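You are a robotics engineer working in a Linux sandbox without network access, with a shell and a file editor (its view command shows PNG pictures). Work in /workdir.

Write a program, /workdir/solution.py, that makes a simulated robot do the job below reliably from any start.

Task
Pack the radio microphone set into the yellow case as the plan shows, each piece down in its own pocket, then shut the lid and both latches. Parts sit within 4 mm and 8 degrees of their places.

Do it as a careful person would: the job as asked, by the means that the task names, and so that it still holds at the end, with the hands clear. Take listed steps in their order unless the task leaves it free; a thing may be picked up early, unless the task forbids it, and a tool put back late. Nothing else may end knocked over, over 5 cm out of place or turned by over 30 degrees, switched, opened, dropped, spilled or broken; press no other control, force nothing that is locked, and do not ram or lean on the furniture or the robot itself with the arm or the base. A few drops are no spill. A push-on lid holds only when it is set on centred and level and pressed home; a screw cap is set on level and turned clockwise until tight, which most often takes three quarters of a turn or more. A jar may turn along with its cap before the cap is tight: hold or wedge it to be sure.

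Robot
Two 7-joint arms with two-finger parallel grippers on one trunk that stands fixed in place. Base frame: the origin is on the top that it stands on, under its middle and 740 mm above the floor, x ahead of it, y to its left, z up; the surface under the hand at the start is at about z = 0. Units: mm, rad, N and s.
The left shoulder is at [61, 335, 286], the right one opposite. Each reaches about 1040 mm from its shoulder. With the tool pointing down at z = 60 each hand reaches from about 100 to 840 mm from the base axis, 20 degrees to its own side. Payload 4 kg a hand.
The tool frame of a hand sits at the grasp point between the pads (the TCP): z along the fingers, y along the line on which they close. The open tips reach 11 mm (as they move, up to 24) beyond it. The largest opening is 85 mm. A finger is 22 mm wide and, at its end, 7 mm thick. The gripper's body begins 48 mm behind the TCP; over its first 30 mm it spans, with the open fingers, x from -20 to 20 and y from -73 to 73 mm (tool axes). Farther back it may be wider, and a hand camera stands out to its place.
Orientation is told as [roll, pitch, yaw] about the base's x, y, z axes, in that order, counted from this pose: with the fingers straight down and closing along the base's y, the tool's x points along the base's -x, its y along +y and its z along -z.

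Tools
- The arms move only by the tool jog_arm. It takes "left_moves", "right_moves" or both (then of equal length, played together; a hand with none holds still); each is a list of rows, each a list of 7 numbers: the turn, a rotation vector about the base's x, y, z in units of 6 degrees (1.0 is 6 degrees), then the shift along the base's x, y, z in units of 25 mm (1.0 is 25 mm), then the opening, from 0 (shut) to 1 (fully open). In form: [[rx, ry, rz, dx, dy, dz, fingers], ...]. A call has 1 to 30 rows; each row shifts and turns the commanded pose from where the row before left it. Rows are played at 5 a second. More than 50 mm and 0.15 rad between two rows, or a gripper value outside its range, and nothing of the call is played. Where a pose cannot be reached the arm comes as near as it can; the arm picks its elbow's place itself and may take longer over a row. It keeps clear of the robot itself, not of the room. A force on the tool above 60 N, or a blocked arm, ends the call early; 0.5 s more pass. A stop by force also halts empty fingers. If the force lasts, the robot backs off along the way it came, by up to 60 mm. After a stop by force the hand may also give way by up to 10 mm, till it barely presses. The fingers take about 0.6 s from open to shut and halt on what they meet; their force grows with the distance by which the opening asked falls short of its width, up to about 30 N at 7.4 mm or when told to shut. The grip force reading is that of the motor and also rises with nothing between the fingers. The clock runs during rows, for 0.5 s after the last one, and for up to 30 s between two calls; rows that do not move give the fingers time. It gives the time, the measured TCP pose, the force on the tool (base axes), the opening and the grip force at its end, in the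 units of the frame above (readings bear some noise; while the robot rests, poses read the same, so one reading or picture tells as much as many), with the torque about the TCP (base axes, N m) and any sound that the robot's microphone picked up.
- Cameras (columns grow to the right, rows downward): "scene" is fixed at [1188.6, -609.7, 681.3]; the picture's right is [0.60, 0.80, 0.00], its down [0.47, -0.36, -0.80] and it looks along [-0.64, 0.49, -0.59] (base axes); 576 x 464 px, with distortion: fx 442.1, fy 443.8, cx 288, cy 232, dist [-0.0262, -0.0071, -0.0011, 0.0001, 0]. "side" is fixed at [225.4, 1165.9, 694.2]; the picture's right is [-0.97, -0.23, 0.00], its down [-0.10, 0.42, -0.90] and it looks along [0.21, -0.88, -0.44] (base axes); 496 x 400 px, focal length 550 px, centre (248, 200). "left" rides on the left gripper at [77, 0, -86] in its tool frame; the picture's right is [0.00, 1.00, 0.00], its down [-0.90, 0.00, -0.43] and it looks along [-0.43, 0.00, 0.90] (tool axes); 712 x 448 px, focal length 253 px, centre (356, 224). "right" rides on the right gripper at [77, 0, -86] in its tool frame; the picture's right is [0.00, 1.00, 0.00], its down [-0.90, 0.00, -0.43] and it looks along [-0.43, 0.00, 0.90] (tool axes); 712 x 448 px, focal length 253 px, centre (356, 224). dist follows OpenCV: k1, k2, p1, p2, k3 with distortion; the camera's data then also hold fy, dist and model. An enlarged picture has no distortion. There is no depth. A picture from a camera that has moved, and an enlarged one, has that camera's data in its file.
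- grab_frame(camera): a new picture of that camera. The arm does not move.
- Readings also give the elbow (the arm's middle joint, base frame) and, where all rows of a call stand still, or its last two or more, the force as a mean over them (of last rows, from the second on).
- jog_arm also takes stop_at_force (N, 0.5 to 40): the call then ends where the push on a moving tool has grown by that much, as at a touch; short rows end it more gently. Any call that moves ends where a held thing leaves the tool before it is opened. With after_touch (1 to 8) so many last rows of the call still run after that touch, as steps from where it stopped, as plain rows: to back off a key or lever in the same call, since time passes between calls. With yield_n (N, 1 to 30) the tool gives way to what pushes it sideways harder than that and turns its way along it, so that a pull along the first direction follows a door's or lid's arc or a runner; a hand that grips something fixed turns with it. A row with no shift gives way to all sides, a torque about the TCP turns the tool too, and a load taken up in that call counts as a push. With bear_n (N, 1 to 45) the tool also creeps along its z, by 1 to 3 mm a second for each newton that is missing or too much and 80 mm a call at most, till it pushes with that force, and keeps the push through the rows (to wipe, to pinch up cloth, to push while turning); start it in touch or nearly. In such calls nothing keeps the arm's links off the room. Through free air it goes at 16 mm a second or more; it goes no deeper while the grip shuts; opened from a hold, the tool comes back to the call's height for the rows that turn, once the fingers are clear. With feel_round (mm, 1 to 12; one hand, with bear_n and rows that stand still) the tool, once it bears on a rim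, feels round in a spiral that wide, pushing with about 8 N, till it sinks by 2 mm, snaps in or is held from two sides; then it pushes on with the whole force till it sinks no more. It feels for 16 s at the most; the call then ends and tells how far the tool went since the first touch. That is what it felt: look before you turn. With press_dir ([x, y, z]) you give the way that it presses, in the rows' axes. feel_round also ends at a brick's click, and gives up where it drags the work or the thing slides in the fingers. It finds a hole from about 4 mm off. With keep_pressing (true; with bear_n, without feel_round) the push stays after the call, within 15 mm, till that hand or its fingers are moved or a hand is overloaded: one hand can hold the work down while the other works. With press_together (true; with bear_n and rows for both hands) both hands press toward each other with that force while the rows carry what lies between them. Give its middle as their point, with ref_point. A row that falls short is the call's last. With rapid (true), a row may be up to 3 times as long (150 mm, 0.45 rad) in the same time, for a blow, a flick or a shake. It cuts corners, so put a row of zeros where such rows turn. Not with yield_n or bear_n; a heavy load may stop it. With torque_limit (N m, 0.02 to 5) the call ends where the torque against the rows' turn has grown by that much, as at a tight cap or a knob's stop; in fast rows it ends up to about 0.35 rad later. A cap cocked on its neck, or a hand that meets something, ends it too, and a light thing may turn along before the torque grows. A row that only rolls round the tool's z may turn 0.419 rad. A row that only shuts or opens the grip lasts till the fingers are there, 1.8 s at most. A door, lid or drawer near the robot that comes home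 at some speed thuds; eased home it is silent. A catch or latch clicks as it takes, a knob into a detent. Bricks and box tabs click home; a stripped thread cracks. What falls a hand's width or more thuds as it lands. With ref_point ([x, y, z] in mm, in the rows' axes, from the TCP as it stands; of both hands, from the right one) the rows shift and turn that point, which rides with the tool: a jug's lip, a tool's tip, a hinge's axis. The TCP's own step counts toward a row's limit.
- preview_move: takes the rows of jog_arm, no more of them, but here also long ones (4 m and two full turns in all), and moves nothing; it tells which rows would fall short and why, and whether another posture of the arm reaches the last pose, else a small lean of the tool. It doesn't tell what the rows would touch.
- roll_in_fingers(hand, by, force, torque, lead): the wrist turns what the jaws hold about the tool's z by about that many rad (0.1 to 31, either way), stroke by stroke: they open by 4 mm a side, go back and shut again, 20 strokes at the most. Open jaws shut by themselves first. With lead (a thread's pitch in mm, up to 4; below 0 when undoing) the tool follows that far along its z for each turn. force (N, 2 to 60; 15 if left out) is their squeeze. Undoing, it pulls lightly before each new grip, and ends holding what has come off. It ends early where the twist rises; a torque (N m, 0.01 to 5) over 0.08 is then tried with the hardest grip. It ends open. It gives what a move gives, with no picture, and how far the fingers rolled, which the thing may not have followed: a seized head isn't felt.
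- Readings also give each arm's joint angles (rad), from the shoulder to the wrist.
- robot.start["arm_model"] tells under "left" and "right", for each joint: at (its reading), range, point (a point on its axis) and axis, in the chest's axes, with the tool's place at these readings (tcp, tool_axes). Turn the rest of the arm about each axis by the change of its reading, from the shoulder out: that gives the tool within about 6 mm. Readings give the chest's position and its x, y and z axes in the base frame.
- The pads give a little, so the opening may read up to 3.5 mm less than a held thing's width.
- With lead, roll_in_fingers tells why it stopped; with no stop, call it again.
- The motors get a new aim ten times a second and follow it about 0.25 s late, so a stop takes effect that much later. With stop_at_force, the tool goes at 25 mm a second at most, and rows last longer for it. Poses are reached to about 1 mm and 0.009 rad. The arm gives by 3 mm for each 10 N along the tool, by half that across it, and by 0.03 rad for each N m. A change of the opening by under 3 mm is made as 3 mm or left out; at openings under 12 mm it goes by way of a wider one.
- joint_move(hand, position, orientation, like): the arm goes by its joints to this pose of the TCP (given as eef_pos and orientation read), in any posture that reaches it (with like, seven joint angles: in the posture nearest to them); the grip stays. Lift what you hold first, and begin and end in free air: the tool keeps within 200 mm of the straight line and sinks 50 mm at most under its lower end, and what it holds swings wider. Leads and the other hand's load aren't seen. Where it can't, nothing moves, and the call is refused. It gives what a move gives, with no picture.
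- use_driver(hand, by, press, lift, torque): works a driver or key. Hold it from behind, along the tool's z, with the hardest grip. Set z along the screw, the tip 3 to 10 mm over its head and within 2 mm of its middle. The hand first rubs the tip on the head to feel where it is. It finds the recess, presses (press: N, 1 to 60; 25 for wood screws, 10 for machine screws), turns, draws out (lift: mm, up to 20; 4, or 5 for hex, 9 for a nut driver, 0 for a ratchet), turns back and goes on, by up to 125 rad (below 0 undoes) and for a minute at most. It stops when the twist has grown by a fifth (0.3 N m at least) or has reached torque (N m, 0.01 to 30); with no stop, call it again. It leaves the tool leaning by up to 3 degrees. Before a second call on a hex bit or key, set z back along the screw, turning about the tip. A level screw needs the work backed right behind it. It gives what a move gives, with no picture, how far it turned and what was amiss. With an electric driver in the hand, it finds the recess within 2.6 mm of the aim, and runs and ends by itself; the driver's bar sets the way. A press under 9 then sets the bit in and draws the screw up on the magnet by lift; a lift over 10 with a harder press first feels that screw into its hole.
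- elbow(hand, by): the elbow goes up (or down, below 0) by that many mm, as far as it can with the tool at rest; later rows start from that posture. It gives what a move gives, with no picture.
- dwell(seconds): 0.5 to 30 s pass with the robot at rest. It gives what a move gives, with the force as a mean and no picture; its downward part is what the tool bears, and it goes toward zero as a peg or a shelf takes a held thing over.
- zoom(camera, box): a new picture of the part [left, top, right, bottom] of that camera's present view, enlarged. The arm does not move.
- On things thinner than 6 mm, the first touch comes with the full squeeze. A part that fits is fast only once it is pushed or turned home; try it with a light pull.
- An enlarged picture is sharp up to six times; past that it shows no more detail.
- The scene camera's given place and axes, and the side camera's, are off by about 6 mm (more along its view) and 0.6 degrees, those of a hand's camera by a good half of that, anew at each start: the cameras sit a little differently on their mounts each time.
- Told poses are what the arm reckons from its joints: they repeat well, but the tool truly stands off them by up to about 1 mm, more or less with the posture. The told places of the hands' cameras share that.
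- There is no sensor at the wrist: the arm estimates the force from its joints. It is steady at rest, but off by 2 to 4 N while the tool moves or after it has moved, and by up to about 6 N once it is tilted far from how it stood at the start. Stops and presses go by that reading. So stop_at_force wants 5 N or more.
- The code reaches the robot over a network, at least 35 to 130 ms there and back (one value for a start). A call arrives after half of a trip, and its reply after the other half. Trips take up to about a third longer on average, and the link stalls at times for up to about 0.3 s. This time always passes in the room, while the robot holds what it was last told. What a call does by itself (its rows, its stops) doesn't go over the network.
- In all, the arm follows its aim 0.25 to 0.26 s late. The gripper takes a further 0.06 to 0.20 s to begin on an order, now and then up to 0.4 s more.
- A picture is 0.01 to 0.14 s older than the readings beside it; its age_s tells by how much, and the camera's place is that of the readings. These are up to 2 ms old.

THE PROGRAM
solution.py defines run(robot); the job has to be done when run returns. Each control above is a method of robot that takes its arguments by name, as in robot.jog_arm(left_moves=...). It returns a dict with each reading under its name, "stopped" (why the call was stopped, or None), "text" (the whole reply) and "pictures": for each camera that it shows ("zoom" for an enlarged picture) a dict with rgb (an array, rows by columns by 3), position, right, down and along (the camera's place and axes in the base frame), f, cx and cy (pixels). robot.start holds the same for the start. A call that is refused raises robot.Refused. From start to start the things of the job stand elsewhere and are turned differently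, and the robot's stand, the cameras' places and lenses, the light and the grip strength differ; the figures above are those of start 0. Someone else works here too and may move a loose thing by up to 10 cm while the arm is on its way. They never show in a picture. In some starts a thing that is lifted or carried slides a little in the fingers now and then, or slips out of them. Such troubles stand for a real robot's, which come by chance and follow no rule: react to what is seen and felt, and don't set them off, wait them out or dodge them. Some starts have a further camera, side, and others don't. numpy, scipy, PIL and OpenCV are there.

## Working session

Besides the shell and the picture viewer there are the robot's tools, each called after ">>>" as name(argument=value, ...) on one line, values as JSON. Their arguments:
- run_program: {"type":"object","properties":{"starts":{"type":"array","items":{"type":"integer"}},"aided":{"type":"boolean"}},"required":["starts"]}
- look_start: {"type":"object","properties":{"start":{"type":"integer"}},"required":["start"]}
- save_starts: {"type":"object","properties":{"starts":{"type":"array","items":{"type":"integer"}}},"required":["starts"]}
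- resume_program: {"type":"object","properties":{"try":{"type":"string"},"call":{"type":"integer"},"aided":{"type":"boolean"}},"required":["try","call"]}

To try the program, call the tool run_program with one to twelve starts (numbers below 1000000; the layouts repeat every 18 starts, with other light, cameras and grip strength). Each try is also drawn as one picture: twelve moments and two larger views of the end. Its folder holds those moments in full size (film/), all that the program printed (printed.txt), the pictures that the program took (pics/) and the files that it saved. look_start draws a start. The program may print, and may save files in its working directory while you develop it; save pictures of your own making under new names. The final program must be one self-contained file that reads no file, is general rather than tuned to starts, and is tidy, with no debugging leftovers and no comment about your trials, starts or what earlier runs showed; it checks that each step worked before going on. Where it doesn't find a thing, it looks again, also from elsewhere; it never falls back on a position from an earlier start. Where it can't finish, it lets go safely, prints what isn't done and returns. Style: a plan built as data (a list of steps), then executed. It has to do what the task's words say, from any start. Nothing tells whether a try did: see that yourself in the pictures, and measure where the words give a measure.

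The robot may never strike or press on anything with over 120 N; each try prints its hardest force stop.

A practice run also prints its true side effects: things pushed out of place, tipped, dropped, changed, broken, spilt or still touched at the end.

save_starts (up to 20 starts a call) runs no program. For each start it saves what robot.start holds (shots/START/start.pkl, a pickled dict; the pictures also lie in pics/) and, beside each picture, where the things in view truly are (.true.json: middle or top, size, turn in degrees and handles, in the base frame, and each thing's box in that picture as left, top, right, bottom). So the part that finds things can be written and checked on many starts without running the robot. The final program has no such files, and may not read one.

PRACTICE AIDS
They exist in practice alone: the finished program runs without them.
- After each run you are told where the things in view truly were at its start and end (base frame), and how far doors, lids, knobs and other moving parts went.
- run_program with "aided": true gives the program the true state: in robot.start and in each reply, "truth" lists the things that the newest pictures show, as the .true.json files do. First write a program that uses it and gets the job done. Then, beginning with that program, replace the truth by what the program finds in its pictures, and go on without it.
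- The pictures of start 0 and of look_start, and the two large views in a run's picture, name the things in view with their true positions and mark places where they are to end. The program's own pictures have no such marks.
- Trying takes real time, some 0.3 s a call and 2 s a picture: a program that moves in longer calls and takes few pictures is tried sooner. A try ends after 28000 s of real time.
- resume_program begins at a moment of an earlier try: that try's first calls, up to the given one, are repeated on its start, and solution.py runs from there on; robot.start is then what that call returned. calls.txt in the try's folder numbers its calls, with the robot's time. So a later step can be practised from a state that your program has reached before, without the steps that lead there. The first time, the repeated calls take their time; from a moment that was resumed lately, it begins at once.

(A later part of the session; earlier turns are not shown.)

```bash
cd /workdir; cat src/h_hand.py src/i_workplace.py
```

```text
# ---------------------------------------------------------------- the hands

ROW_SHIFT, ROW_TURN, MOST_ROWS = 46.0, 0.14, 30
TOUCH = 8.0     # the growth of force that counts as a touch


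class Setback(Exception):
    """Something did not go as it should; the step can be tried anew."""


def attempt(name, action, *arguments):
    """Whether an action went through; tells of the setback if not."""
    try:
        action(*arguments)
    except Setback as setback:
        print(f"{name}: {setback}")
        return False
    return True


def eased(a, b, stride):
    """Poses from a to b, one for each row, that start and end slowly."""
    turned = Rotation.from_euler("xyz", [a[3:], (a[3:] + b[3:]) / 2])
    swing = max(np.linalg.norm(b[3:] - a[3:]), 2 * (turned[1] * turned[0].inv()).magnitude())
    count = int(np.ceil(max(1.5 * np.linalg.norm(b[:3] - a[:3]) / stride, 1.7 * swing / ROW_TURN, 1)))
    share = np.arange(1, count + 1) / count
    return a + np.outer(share ** 2 * (3 - 2 * share), b - a)


class Hand:
    """One arm with its gripper and camera; aim is the commanded pose, pose the measured one."""

    def __init__(self, robot, side):
        self.robot, self.side = robot, side
        self.arm = Arm(side, robot.start)
        self.aim = np.zeros(6)
        self.read(robot.start)
        self.aim, self.grip, self.mount = self.pose, FULL_OPENING, Frame()
        self.load = self.held = self.span = None    # the piece in the fingers, its frame in the tool's and its width there
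        self.pressing = False                       # whether it bears on the lid
        self.first_picture = self.picture(robot.start["pictures"][side])
        self.lens = self.tool.inverse() @ self.first_picture.told
        self.field = cv2.erode(self.first_picture.open_view(), np.ones((31, 31), np.uint8))
        self.park = np.r_[self.arm.shoulder + (200, 270 * np.sign(self.arm.shoulder[1]), 100), 0, 0, 0]
        self.park[5] = wrap(self.arm.bearing(self.park) + np.pi)
        self.parked = self.arm.solids(self.arm.posture(self.park), FULL_OPENING)

    @property
    def idle(self):
        return np.linalg.norm(self.aim[:3] - self.park[:3]) < 15

    def read(self, reply):
        side = self.side
        self.tool = Frame.of_tool(np.r_[reply[f"{side}_eef_pos"], reply[f"{side}_orientation"]])
        self.pose = self.tool.tool_pose(self.aim[5])
        self.joints = np.array(reply[f"{side}_joint angles"])
        self.opening = reply[f"{side}_opening"]
        self.force = np.array(reply[f"{side}_contact_force"])
        self.stopped, self.heard = reply.get("stopped"), str(reply.get("heard"))

    def play(self, poses, **options):
        """Runs one row for each pose; False if the robot stopped on the way."""
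        for first in range(0, len(poses), MOST_ROWS):
            part = np.r_[self.aim[None], poses[first:first + MOST_ROWS]]
            turns = Rotation.from_euler("xyz", part[:, 3:])
            rows = np.c_[(turns[1:] * turns[:-1].inv()).as_rotvec() / np.radians(6), np.diff(part[:, :3], axis=0) / 25,
                         np.full(len(part) - 1, self.grip / FULL_OPENING)]
            reply = self.robot.jog_arm(**{f"{self.side}_moves": rows.tolist()}, **options)
            self.aim = part[-1]
            self.read(reply)
            if self.stopped:
                self.aim = self.pose
                return False
        return True

    def near(self, pose):
        """The pose with the yaw that lies nearest to the hand's."""
        return np.r_[pose[:5], self.aim[5] + wrap(pose[5] - self.aim[5])]

    def off(self, pose):
        """How far the tool stands from a pose, counting a turn as it shows 100 mm away."""
        return np.linalg.norm((self.pose - pose) * (1, 1, 1, 100, 100, 100))

    def rest(self):
        """Lets the arm come to rest."""
        self.read(self.robot.dwell(seconds=0.5))

    def go(self, *poses, stride=ROW_SHIFT):
        """Moves through free air along straight legs, and comes to rest."""
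        legs = [eased(a, b, stride) for a, b in zip((self.aim, *poses), poses) if np.abs(b - a).max() > 1e-6]
        if legs and not self.play(np.concatenate(legs)):
            raise Setback(f"the {self.side} hand was stopped: {self.stopped}")
        self.rest()
        short, self.aim = self.off(self.aim), self.pose
        if short > 5:
            raise Setback(f"the {self.side} hand fell short")

    def feel(self, pose, stride=5.0):
        """Moves slowly toward a pose till the hand touches something; gives how far short it ended."""
        if self.play(between([self.aim, pose], stride)[1:], stop_at_force=TOUCH):
            self.rest()
        return np.linalg.norm(self.pose[:3] - pose[:3])

    def fingers(self, opening):
        self.grip = float(np.clip(opening, 0, FULL_OPENING))
        self.play([self.aim])

    def jump(self, pose):
        """Goes to a pose by the joints, into the posture with the elbow on top; False if it cannot."""
        like = self.arm.posture(pose)
        try:
            reply = self.robot.joint_move(hand=self.side, position=pose[:3].tolist(), orientation=wrap(pose[3:]).tolist(),
                                          like=like.tolist())
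        except self.robot.Refused:
            return False
        self.aim = pose
        self.read(reply)
        self.aim = self.pose
        return self.off(pose) < 10 and np.abs(self.joints - like).max() < 0.8

    def eye(self, pose):
        return Frame.of_tool(pose) @ self.lens @ self.mount

    def picture(self, shot):
        return Picture(shot, self.mount, self.tool, self.opening)

    def look(self, centre=None, radius=0.0):
        """A new picture; given a ball, one that is enlarged to show it."""
        wide = self.first_picture
        if centre is not None:
            corners = np.array(list(itertools.product((-1, 1), repeat=3))) * (radius, radius, 0.4 * radius)
            pixels = wide.pixels(self.eye(self.pose).local(centre) + corners)
            half = wide.size / 2 * np.clip((np.ptp(pixels, axis=0) / wide.size).max(), 1 / 6, 1)
            if half[0] < 0.4 * wide.size[0]:
                middle = np.clip((pixels.min(0) + pixels.max(0)) / 2, half, wide.size - half)
                box = np.r_[middle - half, middle + half].tolist()
                return self.picture(self.robot.zoom(camera=self.side, box=box)["pictures"]["zoom"])
        return self.picture(self.robot.grab_frame(camera=self.side)["pictures"][self.side])

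    def shares(self, pose, points, facing, near, blockers):
        """How well (0 to 1) the camera shows each point from a pose; it shows best from within near."""
        eye = self.eye(pose)
        seen = eye.local(points)
        shares = (seen[:, 2] > 60) * sample(self.field, self.first_picture.pixels(seen))
        shares *= np.clip(near / np.linalg.norm(seen, axis=1), 0, 1) ** 2 * np.clip((unit(eye.origin - points) @ facing - 0.5) / 0.3, 0, 1)
        shares[shares > 0] *= ~blockers.hide(eye.origin, points[shares > 0])
        return shares
# ---------------------------------------------------------------- getting about and looking round

SAFE_HEIGHT = 400.0     # above the open lid and the plan
SEARCH_RADIUS = 720.0   # how far from the case pieces are looked for
FALL_REACH = 250.0      # how far from where it was last seen a piece may lie fallen


class Workplace:
    """The two hands and what they have seen. One hand works while the other is parked."""

    def __init__(self, robot):
        self.robot = robot
        self.hands = [Hand(robot, side) for side in ("left", "right")]
        self.scene = Scene()
        self.wanted = {pocket: pocket.kinds[0] for pocket in POCKETS}
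        self.spots = []     # places on the table where pieces have stood
        self.lost = []      # where pieces were last seen that are now missing
        self.dice = np.random.default_rng(1)

    def other(self, hand):
        return self.hands[hand is self.hands[0]]

    def solids(self, hand, without=None):
        other = self.other(hand)
        return self.scene.solids(without) + other.arm.solids(other.joints, other.opening)

    def blockers(self, hand, without=None):
        """What can hide something from a hand's camera."""
        return Solids(self.solids(hand, without) + hand.arm.solids(hand.joints, hand.opening)[:3])

    def travel(self, hand, goal):
        """Takes a hand, with what it holds, to a pose by a clear route."""
        load = hand.load
        spheres = load_spheres(load, hand.held, hand.opening) if load else hand_spheres(max(hand.opening, hand.grip))
        route = Space(hand.arm, self.solids(hand, load)).route(hand.joints, hand.aim, goal, spheres, loaded=bool(load))
        if route is None:
            raise Setback(f"the {hand.side} hand has no clear way")
        hand.go(*route.poses, stride=34.0 if load else ROW_SHIFT)

    def park(self, hand):
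        if not hand.idle:
            self.travel(hand, hand.park)
        if np.abs(hand.joints - hand.arm.posture(hand.park)).max() > 0.4:
            hand.jump(hand.park)

    def visit(self, points, worth, heights, near, hands=None, facing=UP, suits=lambda pose: True):
        """Takes a hand to where it best sees these points; gives the hand and how well it sees each."""
        options = []
        for hand in hands or self.hands:
            solids = self.scene.solids() + self.other(hand).parked
            space, blockers = Space(hand.arm, solids), Solids([*solids, hand.arm.base])
            count = 700
            aims = points[self.dice.choice(len(points), count, p=worth / worth.sum())]
            height = self.dice.uniform(*heights, count)
            poses = np.c_[aims[:, :2] + facing[:2] * height[:, None] + self.dice.normal(0, 0.4, (count, 2)) * height[:, None], height,
                          np.zeros(count), self.dice.uniform(-0.45, 0.5, count), self.dice.uniform(-np.pi, np.pi, count)]
            links, stretch = space.arm_gaps(poses)
            poses = poses[(links > 25) & (stretch > 260) & (stretch < 700) & np.array([suits(pose) for pose in poses])][:130]
            for pose in poses[space.gaps(poses, hand_spheres(FULL_OPENING)) > 35] if len(poses) else []:
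                shares = hand.shares(pose, points, facing, near, blockers)
                gain = shares @ worth / (1 + np.linalg.norm(pose[:3] - hand.aim[:3]) / 3000)
                options.append((gain, hand, pose, shares, space))
        for gain, hand, pose, shares, space in sorted(options, key=lambda option: -option[0])[:15]:
            route = gain > 0 and space.route(hand.joints, hand.aim, pose, hand_spheres(FULL_OPENING), detours=25)
            if route:
                self.park(self.other(hand))
                hand.grip = FULL_OPENING
                hand.go(*route.poses)
                return hand, shares
        raise Setback("no hand gets a view of the place")

    def empty_pockets(self):
        return [pocket for pocket in POCKETS if all(piece.pocket is not pocket for piece in self.scene.pieces)]

    def packed(self):
        return [piece for piece in self.scene.pieces if piece.pocket]

    def loose(self):
        return [piece for piece in self.scene.pieces if not piece.pocket]

    def missing(self):
        """The kinds of piece that are neither packed nor seen on the table."""
        kinds = list(THE_SET)
        for piece in self.scene.pieces:
            kinds.remove(piece.kind)
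        return kinds

    def lose(self, piece):
        """Forgets where a piece is, so that it is looked for anew."""
        self.scene.pieces.remove(piece)
        self.lost.append(piece.frame.origin)

    def raise_hands(self):
        for hand in self.hands:
            if hand.idle:
                continue
            reach = hand.aim[:2] - hand.arm.shoulder[:2]
            high = np.r_[hand.arm.shoulder[:2] + reach * min(1, 440 / np.linalg.norm(reach)), SAFE_HEIGHT + 50, hand.aim[3:]]
            for goal in (np.r_[hand.aim[:2], max(hand.aim[2], SAFE_HEIGHT - 20), hand.aim[3:]], high):
                hand.play(eased(hand.aim, goal, ROW_SHIFT))
                hand.aim = hand.pose
            if hand.pose[2] < SAFE_HEIGHT - 30 or not hand.jump(shifted(hand.park, 60 * UP)):
                raise Setback(f"the {hand.side} arm cannot take up its working posture")
            hand.go(np.r_[hand.park[:5], hand.aim[5]])

    def see_case(self, hand, picture, reach):
        """Fits the open case to a picture; False if it does not show within that reach of where it was."""
        case = self.scene.case
        frame, found = refine(picture, open_case_edges(self.empty_pockets()), case.frame, (reach / 2, reach / 2, 0.7, 0.003, 0.003, reach / 300),
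                              self.blockers(hand), reaches=np.geomspace(reach, 1, 4))
        self.last_fit = found
        if found.support < 0.5 - 4 / max(found.count, 1):
            return False
        case.frame = Frame.flat(*frame.origin[:2], frame.yaw)
        return True

    def hunt_case(self, hand, picture, reach, swing):
        """Finds the open case in a picture though it has been shifted and turned; False if it does not show."""
        case = self.scene.case
        before = case.frame
        case.frame = locate([picture], case_marks(), before, reach, swing)[1]
        frames = [case.frame @ Frame.flat(0, 0, yaw) for yaw in np.radians(np.arange(-4, 4.1, 1))]
        case.frame = search(picture, open_case_edges(self.empty_pockets()), frames, 15, 3, self.blockers(hand))[0][1]
        if self.see_case(hand, picture, 6):
            return True
        case.frame = before
        return False

    def find_case(self):
        """Finds the case and the plan roughly from all cameras, then the case from above."""
        pictures = [hand.first_picture for hand in self.hands]
        pictures += [Picture(shot) for name, shot in self.robot.start["pictures"].items() if name not in ("left", "right")]
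        pictures += [hand.look() for hand in self.hands]
        self.scene.case = Case(locate(pictures, case_marks(), Frame((400, 0, 0)), 800)[1])
        self.scene.board = locate(pictures, board_marks(), Frame((400, 0, 0)), 900)[1]
        points = self.scene.case.frame([(pocket.x, pocket.y, FOAM_TOP) for pocket in POCKETS])
        hand, _ = self.visit(points, np.ones(len(points)), (SAFE_HEIGHT - 15, SAFE_HEIGHT + 30), 450)
        if not self.hunt_case(hand, hand.look(), 250, np.pi):
            raise Setback("the case is not in sight")

    def calibrate_cameras(self):
        """Finds how each hand's camera truly sits, from views of the empty case."""
        case = self.scene.case
        points = case.frame([(pocket.x, pocket.y, FOAM_TOP) for pocket in POCKETS])
        pictures = {}
        for hand in sorted(self.hands, key=lambda hand: np.linalg.norm(hand.aim[:3] - case.frame.origin)):
            yaws = []
            for heights in ((250, 330), (150, 200), (150, 200)):
                self.visit(points, np.ones(len(points)), heights, 260, [hand],
                           suits=lambda pose: all(abs(wrap(pose[5] - yaw)) > 1.2 for yaw in yaws))
                yaws.append(hand.aim[5])
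                pictures.setdefault(hand, []).append(hand.look(points.mean(0), 170))
        frame, mounts, found = calibrate(case.frame, list(pictures.values()))
        if found.support < 0.45:
            self.find_case()
            raise Setback("the views of the case do not agree")
        case.frame = frame
        for hand, mount in zip(pictures, mounts):
            hand.mount = mount

    def read_plan(self):
        """Reads from the plan which of two like pieces goes where."""
        pairs = [pocket for pocket in POCKETS if len(pocket.kinds) > 1]
        sheet = sheet_frame(self.scene.board)
        points = self.scene.board(np.concatenate([patch(pocket) for pocket in POCKETS]))
        hand, _ = self.visit(points + 6 * sheet.axes[:, 2], np.ones(len(points)), (250, SAFE_HEIGHT), 500, facing=sheet.axes[:, 2])
        picture = hand.look(points.mean(0), 250)
        score, board = locate([picture], board_marks(), self.scene.board, 200)
        board, found = refine(picture, sheet_edges, board, (6, 6, 0, 0, 0, 0.04), reaches=(8, 5, 3))
        if score < 0.3 or found.support < 0.35:
            raise Setback("the plan is not in sight")
        self.scene.board = board
        for pocket in pairs:
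            pixels = picture.project(board(patch(pocket)))
            self.wanted[pocket] = max(pocket.kinds, key=lambda kind: sample(picture.channel(kind.tint), pixels).mean())
        if len({self.wanted[pocket] for pocket in pairs}) < len(pairs):
            raise Setback("the plan cannot be read")

    def notice(self, hand, picture):
        """Takes a closer look at whatever in a picture could be a missing piece, and keeps what is one."""
        for tint in ("red", "blue", "green", "orange", "gold", "pale"):
            for point in hints(picture, tint):
                kinds = {kind for kind in self.missing() if kind.tint == tint or kind is TIN and tint == "pale"}
                blockers = self.blockers(hand)
                if not kinds or np.linalg.norm(point - self.scene.case.frame.origin) > SEARCH_RADIUS:
                    continue
                if blockers.clearance(point[None, None], 0)[0] < 6 or blockers.hide(picture.camera.origin, point[None])[0]:
                    continue
                for fallen in (False, True) if any(np.linalg.norm((point - last)[:2]) < FALL_REACH for last in self.lost) else (False,):
                    guesses = [(match(picture, kind, point, 30 if kind.size[0] > 100 else 20, blockers, fallen), kind) for kind in kinds]
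                    if any(self.identify(hand, kind, guess.frame) for guess, kind in sorted(guesses, key=lambda pair: -pair[0].score)
                           if guess.score > LIKELY + 0.1 * (tint == "pale") and guess.shown > 0.75):
                        break

    def identify(self, hand, kind, guess):
        """Keeps a piece if an enlarged picture shows it where it is guessed to be; its print tells which way round it is."""
        picture, blockers = hand.look(guess.origin, max(kind.size) / 2 + 25), self.blockers(hand)
        standing = match(picture, kind, guess.origin, 12, blockers)
        lying = match(picture, kind, guess.origin, 20, blockers, fallen=True) if self.lost else Match(0.0, None, 0.0)
        ahead, back = read_label(picture, kind, standing.frame) if kind.text else (standing.score - lying.score + 0.5, 0)
        if standing.score > SURE and standing.shown > 0.75 and max(ahead, back) > LEGIBLE:
            frame = standing.frame @ Frame.flat(0, 0, np.pi * (back > ahead))
            self.spots += [frame.origin * (1, 1, 0)] * (not self.lost)
        elif lying.score > GOOD and lying.shown > 0.75:
            frame = top_of(picture, kind, lying.frame)
        else:
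            return False
        self.scene.pieces.append(Piece(kind, frame))
        return True

    def sweep(self, around, reach, heights, views):
        """Looks over a part of the table, from where it shows most that is not yet seen, till no piece is missing."""
        steps = np.linspace(-reach, reach, 31)
        cells = np.array([(around[0] + x, around[1] + y, 40) for x in steps for y in steps if np.hypot(x, y) < reach])
        unseen = np.exp(-2 * (np.linalg.norm((cells - around)[:, :2], axis=1) / reach) ** 2)
        for _ in range(views):
            if not self.missing():
                return
            gaps = Solids(self.scene.solids()[1:]).clearance(cells[:, None], 0, far=500)
            hand, shares = self.visit(cells, unseen * (gaps > 15) * np.exp(-(gaps / 200) ** 2) + 1e-9, heights, heights[1] + 30)
            self.notice(hand, hand.look())
            unseen = unseen * (1 - 0.9 * shares)

    def survey(self):
        """Looks for the missing pieces: first where they were last seen, then all over the table."""
        for last in self.lost[::-1]:
            self.sweep(last, FALL_REACH, (200, 300), 2)
        self.sweep(self.scene.case.frame.origin, SEARCH_RADIUS, (230, SAFE_HEIGHT), 8)
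        if self.missing():
            raise Setback("not found: " + ", ".join(kind.name for kind in self.missing()))
        self.lost = []

    def review(self, hand, picture):
        """Follows the loose pieces that a picture shows; False if one is not where it was thought to be."""
        steady = True
        for piece in self.loose():
            blockers = self.blockers(hand, piece)
            distance = np.linalg.norm(piece.frame.origin - picture.camera.origin)
            if distance > 330 or judge(picture, piece_edges(piece.kind), piece.frame, blockers).shown < 0.55:
                continue
            start = search(picture, piece_edges(piece.kind), [piece.frame], 9, 3, blockers)[0][1]
            found = settle(picture, piece.kind, start, blockers)
            if found.score > SURE:
                steady &= np.linalg.norm(found.frame.origin - piece.frame.origin) < 8
                piece.frame = found.frame
            elif found.shown > 0.8:
                self.lose(piece)
                steady = False
        if not steady:
            self.notice(hand, picture)
        return steady
```

```bash
cd /workdir; cat src/j_packing.py src/k_closing.py src/l_job.py src/z_plan.py
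```

```text
# ---------------------------------------------------------------- moving the pieces

FOAM_SQUEEZE = 6.0      # how far a windshield is squashed to hold it


class Mover(Workplace):
    """Takes pieces up, and sets them down in a pocket or on the table."""

    def choose(self, pieces, targets, awkward=False, suits=lambda target: True):
        """The cheapest transfer of one of the pieces that an arm can go through, with the route to it, or None."""
        options = []
        for piece, hand in itertools.product(pieces, self.hands):
            solids = self.scene.solids(piece) + self.other(hand).parked
            options += [(cost + hand.idle, transfer, solids) for cost, transfer in transfers(hand, solids, piece, targets, awkward)]
        failed = Counter()
        for _ in range(min(len(options), 30)):
            _, transfer, solids = options.pop(np.argmin([cost + failed[t.grasp.frame] + failed[t.target.frame] for cost, t, _ in options]))
            if not suits(transfer.target):
                failed[transfer.target.frame] += 100
                continue
            route = rehearse(transfer, solids)
            if route:
                return transfer, route
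            failed[transfer.grasp.frame] += 2
            failed[transfer.target.frame] += 0.5
        return None

    def places(self, piece):
        """Targets on the freest spots of the table, at which the piece is no farther from upright than now."""
        spots, skin = np.array(self.spots), piece.skin()
        room = Solids(self.scene.solids(piece)[1:])
        gaps = room.clearance(spots[:, None] + 30 * UP, 0, far=200)
        targets = [Target(Frame.flat(*spots[index, :2], self.scene.case.frame.yaw + yaw) @ frame, 2.0, 20 * turns - gaps[index] / 40)
                   for index in np.argsort(-gaps)[:4] for yaw in np.radians(range(0, 360, 45))
                   for frame, turns in rests(piece.kind) if turns <= piece.turns]
        return [target for target in targets if room.clearance(target.frame(skin[:, :3])[None], skin[:, 3])[0] > 10]

    def make_sure(self, hand, piece):
        """Looks anew at the piece under the hand, and at those around it."""
        picture = hand.look()
        if not self.review(hand, picture):
            raise Setback("something on the table has moved")
        if judge(picture, piece_edges(piece.kind), piece.frame, self.blockers(hand, piece)).score < SURE:
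            self.lose(piece)
            raise Setback(f"the {piece.kind.name} is not where it was")

    def take(self, transfer, route):
        """Goes over the piece, grips it and lifts it."""
        hand, piece, grasp = transfer[:3]
        self.park(self.other(hand))
        hand.grip = transfer.opening
        hand.go(*route.poses)
        self.make_sure(hand, piece)
        pose = hand.near(taking(piece, grasp))
        hover = shifted(pose, HOVER * transfer.rise)
        hand.go(shifted(pose, 45 * transfer.rise))
        if hand.feel(pose) > 4:
            hand.go(hover, stride=20)
            raise Setback(f"the fingers touched something at the {piece.kind.name}")
        soft = piece.kind is WINDSHIELD
        hand.fingers(grasp.width - FOAM_SQUEEZE if soft else 0)
        if not -4 - soft * FOAM_SQUEEZE < hand.opening - grasp.width < 2.5:
            hand.fingers(transfer.opening)
            hand.go(hover, stride=20)
            raise Setback(f"the fingers missed the {piece.kind.name}")
        hand.load, hand.held, hand.span = piece, grasp.frame.inverse(), grasp.width
        hand.go(hover, stride=20)

    def watch_load(self, hand):
        """Sees how the piece lies in the fingers; gives the picture."""
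        picture, piece = hand.look(), hand.load
        found = see_held(picture, piece.kind, hand.held)
        piece.frame = hand.tool @ found.frame
        if hand.opening < hand.span - FOAM_SQUEEZE - 4 or found.score < LIKELY and piece.kind is WINDSHIELD:
            hand.load = None
            self.lose(piece)
            raise Setback(f"the {piece.kind.name} has slipped out of the fingers")
        if found.score < LIKELY:
            raise Setback(f"the {piece.kind.name} does not show in the fingers")
        hand.held = found.frame
        return picture

    def follow_case(self, hand, picture, reach=4.0):
        """Sees where the open case stands; False if the hand had to rise to find it."""
        if self.see_case(hand, picture, reach):
            return True
        self.travel(hand, np.r_[hand.aim[:2], max(hand.aim[2], 260), hand.aim[3:]])
        picture = hand.look()
        if not (self.see_case(hand, picture, 6) or self.hunt_case(hand, picture, 130, 0.8)):
            raise Setback("the case is not where it was")
        return False

    def placing(self, hand, target):
        """The pose at which a hand sets its load on a target, as it now lies in the fingers."""
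        piece = hand.load
        for _, _, pose in placings(Space(hand.arm, self.solids(hand, piece)), piece.kind, hand.held.inverse(), hand.span, [target], -1):
            return hand.near(pose)
        raise Setback(f"the {piece.kind.name} has slid too far in the fingers")

    def let_go(self, hand):
        """Opens the fingers a little and draws them up clear of the piece."""
        hand.load = None
        hand.fingers(hand.span + LET_GO)
        hand.go(shifted(hand.aim, HOVER * UP), stride=25)

    def insert(self, hand, target, pocket):
        """Carries the piece over its pocket, lines it up by sight and lowers it till it sits."""
        case, piece = self.scene.case, hand.load
        place = case.frame.inverse() @ target.frame
        clear = (FOAM_TOP + 6 - place.origin[2] + piece.kind.size[2] / 2) * UP

        def put():
            return self.placing(hand, target._replace(frame=case.frame @ place))

        for _ in range(5):
            self.travel(hand, over(put(), piece.kind, target))
            if not self.follow_case(hand, self.watch_load(hand)):
                continue
            self.travel(hand, over(put(), piece.kind, target))
            hand.go(shifted(put(), clear), stride=20)
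            if not self.follow_case(hand, self.watch_load(hand), 2.5):
                continue
            hand.go(shifted(put(), clear), stride=10)
            if hand.feel(shifted(put(), -0.7 * UP)) < 5:
                break
            hand.go(shifted(put(), clear), stride=10)
        else:
            raise Setback(f"the {piece.kind.name} does not go into the {pocket.name}")
        piece.pocket, piece.seat = pocket, place
        self.let_go(hand)
        picture = hand.look()
        if self.follow_case(hand, picture) and not self.sits(hand, picture, piece):
            self.lose(piece)
            raise Setback(f"the {piece.kind.name} does not sit in the {pocket.name}")

    def sits(self, hand, picture, piece):
        """Whether the picture shows a piece down in its pocket."""
        place = self.scene.case.frame @ piece.seat
        found = settle(picture, piece.kind, place, self.blockers(hand, piece), (1.5, 1.5, 3, 0.03, 0.03, 0.03))
        self.last_seen = found
        return found.score > SURE and np.linalg.norm(found.frame.origin - place.origin) < 4

    def set_down(self, hand, target):
        """Sets the piece that a hand holds on the table, and sees how it stands there."""
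        piece = hand.load
        self.travel(hand, over(self.placing(hand, target), piece.kind, target))
        self.watch_load(hand)
        put = self.placing(hand, target)
        hand.go(over(put, piece.kind, target), shifted(put, 15 * UP), stride=25)
        if hand.feel(shifted(put, -3 * UP)) > 12:
            hand.go(over(put, piece.kind, target), stride=25)
            self.spots = [spot for spot in self.spots if np.linalg.norm(spot[:2] - target.frame.origin[:2]) > 30] or self.spots
            raise Setback(f"something is in the way of the {piece.kind.name}")
        piece.frame = target.frame
        self.let_go(hand)
        self.lose(piece)

    def put_away(self, hand):
        """Sets the piece that a hand holds on the best free spot that it can get to."""
        piece = hand.load
        self.watch_load(hand)
        space = Space(hand.arm, self.solids(hand, piece))
        options = placings(space, piece.kind, hand.held.inverse(), hand.span, self.places(piece))
        options.sort(key=lambda option: option[0] + 5 * abs(option[2][4]) + np.linalg.norm(option[2][:3] - hand.aim[:3]) / 100)
        for _, target, put in options[:25]:
            if space.route(hand.joints, hand.aim, over(put, piece.kind, target), load_spheres(piece, hand.held, hand.span), loaded=True):
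                return self.set_down(hand, target)
        raise Setback(f"there is no place for the {piece.kind.name}")

    def free_hands(self):
        """Has the hands set down what they hold."""
        for hand in self.hands:
            for _ in range(3):
                if hand.load:
                    attempt(f"set the {hand.load.kind.name} down", self.put_away, hand)
# ---------------------------------------------------------------- lid and latches

TAB_WIDTH, LATCH_WIDTH = 70.0, 36.0
LID_TOP = RIM + LID_DEPTH
LID_BALANCED = np.radians(76)       # where the lid's weight stands over its hinge
LATCH_RAISED = np.radians(25)
HOLD_DOWN, MOST_PUSH = 35.0, 47.0
HOLD_OPENING = 42.0


class Closer(Mover):
    """Works the lid and the latches."""

    def over_case(self, points, side):
        """The poses at points of the case frame with the fingers down, closing along the hinge; side turns the wrist half round."""
        frame = self.scene.case.frame
        return [np.r_[frame(point), 0, 0, frame.yaw + side * np.pi / 2] for point in points]

    def approach(self, hand, points, opening, other_arm, touched):
        """A route to the first of some points, the poses through them all and the joints at their end, or None."""
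        solids = self.scene.solids() + other_arm
        room = Space(hand.arm, [solid for solid in solids if solid.name != touched])
        for side in (1, -1):
            path = self.over_case(points, side)
            route = Space(hand.arm, solids).route(hand.joints, hand.aim, path[0], hand_spheres(max(opening, hand.opening)))
            if route:
                path = [np.r_[pose[:5], route.poses[-1][5]] for pose in path]
                joints = room.trace(route.joints, path)
                if joints is not None and Space(hand.arm, other_arm).gaps(np.array(path), hand_spheres(opening)).min() > 15:
                    return route, path, joints
        return None

    def reach(self, points, opening, touched):
        """Takes whichever hand can follow some points to the first of them; gives the hand and its poses."""
        for hand in sorted(self.hands, key=lambda hand: hand.idle):
            way = self.approach(hand, points, opening, self.other(hand).parked, touched)
            if way:
                self.park(self.other(hand))
                hand.grip = opening
                hand.go(*way[0].poses)
                return hand, way[1]
        raise Setback(f"no hand gets to the {touched}")

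    def swing_lid(self, angle):
        """Pinches the lid's tab and leads the lid round to an angle, easing it home if that is 0."""
        case = self.scene.case
        points = [lid_frame(a)((0, -269.6, 26)) + 7 * UP for a in np.linspace(case.lid, angle, int(abs(angle - case.lid) / 0.06) + 2)]
        hand, (above, *arc) = self.reach([points[0] + 45 * UP, *points], FULL_OPENING, "lid")
        touched = hand.feel(arc[0]) > 4
        if not touched:
            hand.fingers(TAB_WIDTH - 6)
        if touched or abs(hand.opening - TAB_WIDTH) > 3:
            hand.fingers(FULL_OPENING)
            hand.go(above, stride=20)
            raise Setback("the fingers missed the lid's tab")
        through = hand.play(np.array(arc[1:] if angle else arc[1:-2]))
        if through and not angle:
            hand.rest()
            through = hand.feel(arc[-1], stride=2.0) < 14
        _, y, z = case.frame.local(hand.pose[:3])
        case.lid = angle if through else np.arctan2(z - RIM - 7, 125 - y) - np.arctan2(26, 269.6)
        hand.fingers(FULL_OPENING)
        hand.go(shifted(hand.aim, 50 * UP), stride=25)
        if not through:
            raise Setback("the lid did not go all the way")

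    def see_shut_case(self):
        case = self.scene.case
        points = case.frame(oblong(0, 0, LID_TOP + 8, 330, 250))
        hand, _ = self.visit(points, np.ones(4), (300, 380), 400)
        picture = hand.look()
        frames = [case.frame @ Frame.flat(0, 0, yaw) for yaw in np.radians(np.arange(-6, 7, 2))]
        frame = search(picture, shut_case_edges, frames, 24, 4)[0][1]
        frame, found = refine(picture, shut_case_edges, frame, (4, 4, 0, 0, 0, 0.03))
        self.last_fit = found
        if found.support < 0.5:
            raise Setback("the case does not look shut")
        case.frame = frame

    def shut_lid(self):
        if self.scene.case.lid > 0:
            self.swing_lid(0)
        self.see_shut_case()

    def raise_latch(self, x):
        """Pinches an open latch and turns it up against the lid's rim."""
        case = self.scene.case
        points = [latch_frame(x, a)((0, -17, 54)) + 12 * UP for a in np.linspace(case.latches[x], LATCH_RAISED, 10)]
        hand, (above, *arc) = self.reach([np.r_[points[0][:2], 160], *points], LATCH_WIDTH + 20, "latch")
        hand.go(shifted(arc[0], 45 * UP))
        through = hand.feel(arc[0]) < 4
        if through:
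            hand.fingers(LATCH_WIDTH - 6)
            through = abs(hand.opening - LATCH_WIDTH) < 3 and hand.play(np.array(arc[1:]))
        hand.fingers(LATCH_WIDTH + 20)
        hand.go(np.r_[hand.aim[:2], above[2:]], stride=25)
        if not through:
            self.see_shut_case()
            raise Setback("the fingers missed the latch")
        case.latches[x] = LATCH_RAISED

    def share_latch(self, x):
        """A way for one hand to bear on the lid, and one for the other to push a latch meanwhile."""
        height = LID_TOP + tip_reach(HOLD_OPENING)
        push = [(x, y, z) for y, z in ((-196, 160), (-196, 88), (-178, 88), (-165, 88))]
        for (along, back), holder in itertools.product(((x / 2, 50), (0, 50), (x / 2, 95), (0, 95), (-x / 2, 70)), self.hands[::-1]):
            pusher = self.other(holder)
            hold = self.approach(holder, [(along, back, height + z) for z in (40, 12, -8)], HOLD_OPENING, pusher.parked, "lid")
            way = hold and self.approach(pusher, push, 0.0, holder.arm.solids(hold[2], HOLD_OPENING), "latch")
            if way:
                return holder, hold, pusher, way
        raise Setback("the hands do not both get to the case")

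    def press_latch(self, x):
        """One hand bears on the lid so that the case stays put; the other presses a raised latch till it clicks."""
        case = self.scene.case
        self.withdraw()
        holder, (route, (_, low, deep), _), pusher, (way_in, (above, back, touch, _), _) = self.share_latch(x)
        holder.grip = HOLD_OPENING
        holder.go(*route.poses)
        holder.go(low, stride=15)
        holder.pressing = True
        if not 2 < holder.feel(deep) < 14:
            raise Setback("the lid is not down")
        holder.play(np.tile(holder.aim, (5, 1)), bear_n=HOLD_DOWN, keep_pressing=True)
        pusher.grip = 0.0
        pusher.go(*way_in.poses)
        pusher.go(back, stride=25)
        unloaded, inward = pusher.force, case.frame.axes[:, 1]
        pusher.play(eased(back, touch, 8))
        for _ in range(16):
            pusher.play(np.linspace(pusher.aim, shifted(pusher.aim, 3 * inward), 3)[1:])
            if "click" in pusher.heard or pusher.stopped or (unloaded - pusher.force) @ inward > MOST_PUSH:
                break
        clicked = "click" in pusher.heard
        pusher.go(back, above, stride=25)
        if not clicked:
            self.withdraw()
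            self.see_shut_case()
            raise Setback("the latch did not click")
        case.latches[x] = 0.0

    def withdraw(self):
        """Parks both hands, one that bears on the lid last."""
        for hand in sorted(self.hands, key=lambda hand: hand.pressing):
            if hand.pressing:
                hand.pressing, hand.aim = False, hand.pose
                goal = shifted(hand.aim, 60 * UP)
                hand.play(eased(hand.aim, goal, 20))
                hand.go(goal, stride=20)
            self.park(hand)
# ---------------------------------------------------------------- the job

class Job(Closer):
    """Decides how each pocket gets its piece."""

    def pack_directly(self, pieces, pocket, seats, awkward=False):
        """Moves one of the pieces straight into the pocket; False if no hand can."""
        chosen = self.choose(pieces, seats, awkward)
        if chosen:
            self.take(*chosen)
            self.insert(chosen[0].hand, chosen[0].target, pocket)
        return bool(chosen)

    def restage(self, piece, seats, lid=LID_OPEN, awkward=False):
        """Moves a piece to a free spot from which it can go on, with the lid at an angle meanwhile; False if no hand can."""
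        case, solids = self.scene.case, self.scene.solids(piece)

        def leads_on(target):
            moved = Piece(piece.kind, target.frame)
            onward = [place for place in self.places(moved) if Piece(piece.kind, place.frame).turns < moved.turns] if moved.turns else seats
            return any(transfers(hand, solids + self.other(hand).parked, moved, onward) for hand in self.hands)

        case.lid = lid
        chosen = self.choose([piece], self.places(piece), awkward, leads_on)
        case.lid = LID_OPEN
        if chosen and lid != LID_OPEN:
            self.swing_lid(lid)
            self.withdraw()
            chosen = self.choose([piece], self.places(piece), awkward, leads_on)
        if chosen:
            self.take(*chosen)
            self.set_down(chosen[0].hand, chosen[0].target)
        return bool(chosen)

    def pack(self, pocket, patient):
        """Fills a pocket; unless patient, it leaves it for later where the piece cannot go straight in."""
        for _ in range(6):
            if pocket not in self.empty_pockets():
                return
            self.free_hands()
            if self.scene.case.lid != LID_OPEN:
                self.swing_lid(LID_OPEN)
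            self.survey()
            pieces = [piece for piece in self.loose() if piece.kind is self.wanted[pocket]]
            worst = max(pieces, key=lambda piece: piece.turns)
            either_way = seats(self.scene.case.frame, pocket)
            as_planned = [target for target in either_way if not target.cost]
            if worst.turns and self.restage(worst, as_planned):
                continue
            standing = [piece for piece in pieces if not piece.turns]
            if self.pack_directly(standing, pocket, as_planned) or not patient:
                return
            if not (not worst.turns and self.restage(worst, as_planned)
                    or self.pack_directly(standing, pocket, either_way)
                    or self.restage(worst, either_way, LID_BALANCED)
                    or self.restage(worst, either_way, awkward=True)
                    or self.restage(worst, either_way, LID_BALANCED, awkward=True)):
                break
        if pocket in self.empty_pockets():
            raise Setback(f"no hand has room to move the {self.wanted[pocket].name}")

    def check_pockets(self):
        """Sees each piece in its pocket once more, and packs anew any that is out of place."""
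        for pocket in self.empty_pockets():
            self.pack(pocket, True)
        unseen = self.packed()
        for _ in range(3):
            points = np.array([self.scene.case.frame(piece.seat((0, 0, piece.kind.size[2] / 2 + 3))) for piece in unseen])
            hand, _ = self.visit(points, np.ones(len(points)), (200, 300), 300)
            picture = hand.look(points.mean(0), 170)
            if self.follow_case(hand, picture):
                unseen = [piece for piece in unseen if not self.sits(hand, picture, piece)]
            if not unseen:
                return
        for piece in unseen:
            self.lose(piece)
        raise Setback("out of place: " + ", ".join(piece.kind.name for piece in unseen))

    def give_up(self):
        """Lets go safely of whatever the hands hold, and takes them clear."""
        self.free_hands()
        for hand in self.hands:
            if hand.load:
                hand.feel(np.r_[hand.aim[:2], 20, hand.aim[3:]])
                attempt("let go", self.let_go, hand)
        attempt("take the hands clear", self.withdraw)
# ---------------------------------------------------------------- the plan

Step = namedtuple("Step", "name action arguments tries needed", defaults=((), 3, True))


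def make_plan(job):
    latches = (("left", -100.0), ("right", 100.0))
    return [
        Step("raise the hands", job.raise_hands),
        Step("find the case", job.find_case),
        Step("calibrate the hand cameras", job.calibrate_cameras),
        Step("read the plan", job.read_plan),
        Step("find the pieces", job.survey),
        *(Step(f"fill the {pocket.name} if that is easy", job.pack, (pocket, False), 4, needed=False) for pocket in POCKETS),
        *(Step(f"fill the {pocket.name}", job.pack, (pocket, True), 4) for pocket in POCKETS),
        Step("check the pockets", job.check_pockets),
        Step("shut the lid", job.shut_lid),
        *(Step(f"raise the {name} latch", job.raise_latch, (x,)) for name, x in latches),
        *(Step(f"press the {name} latch home", job.press_latch, (x,)) for name, x in latches),
        Step("take the hands clear", job.withdraw),
    ]


def run(robot):
    job = Job(robot)
    plan = make_plan(job)
    for index, step in enumerate(plan):
        if not any(attempt(step.name, step.action, *step.arguments) for _ in range(step.tries)) and step.needed:
            job.give_up()
            print("Not done:", ", ".join(later.name for later in plan[index:]))
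            return
    print("The set is packed, and the lid and both latches are shut.")
```

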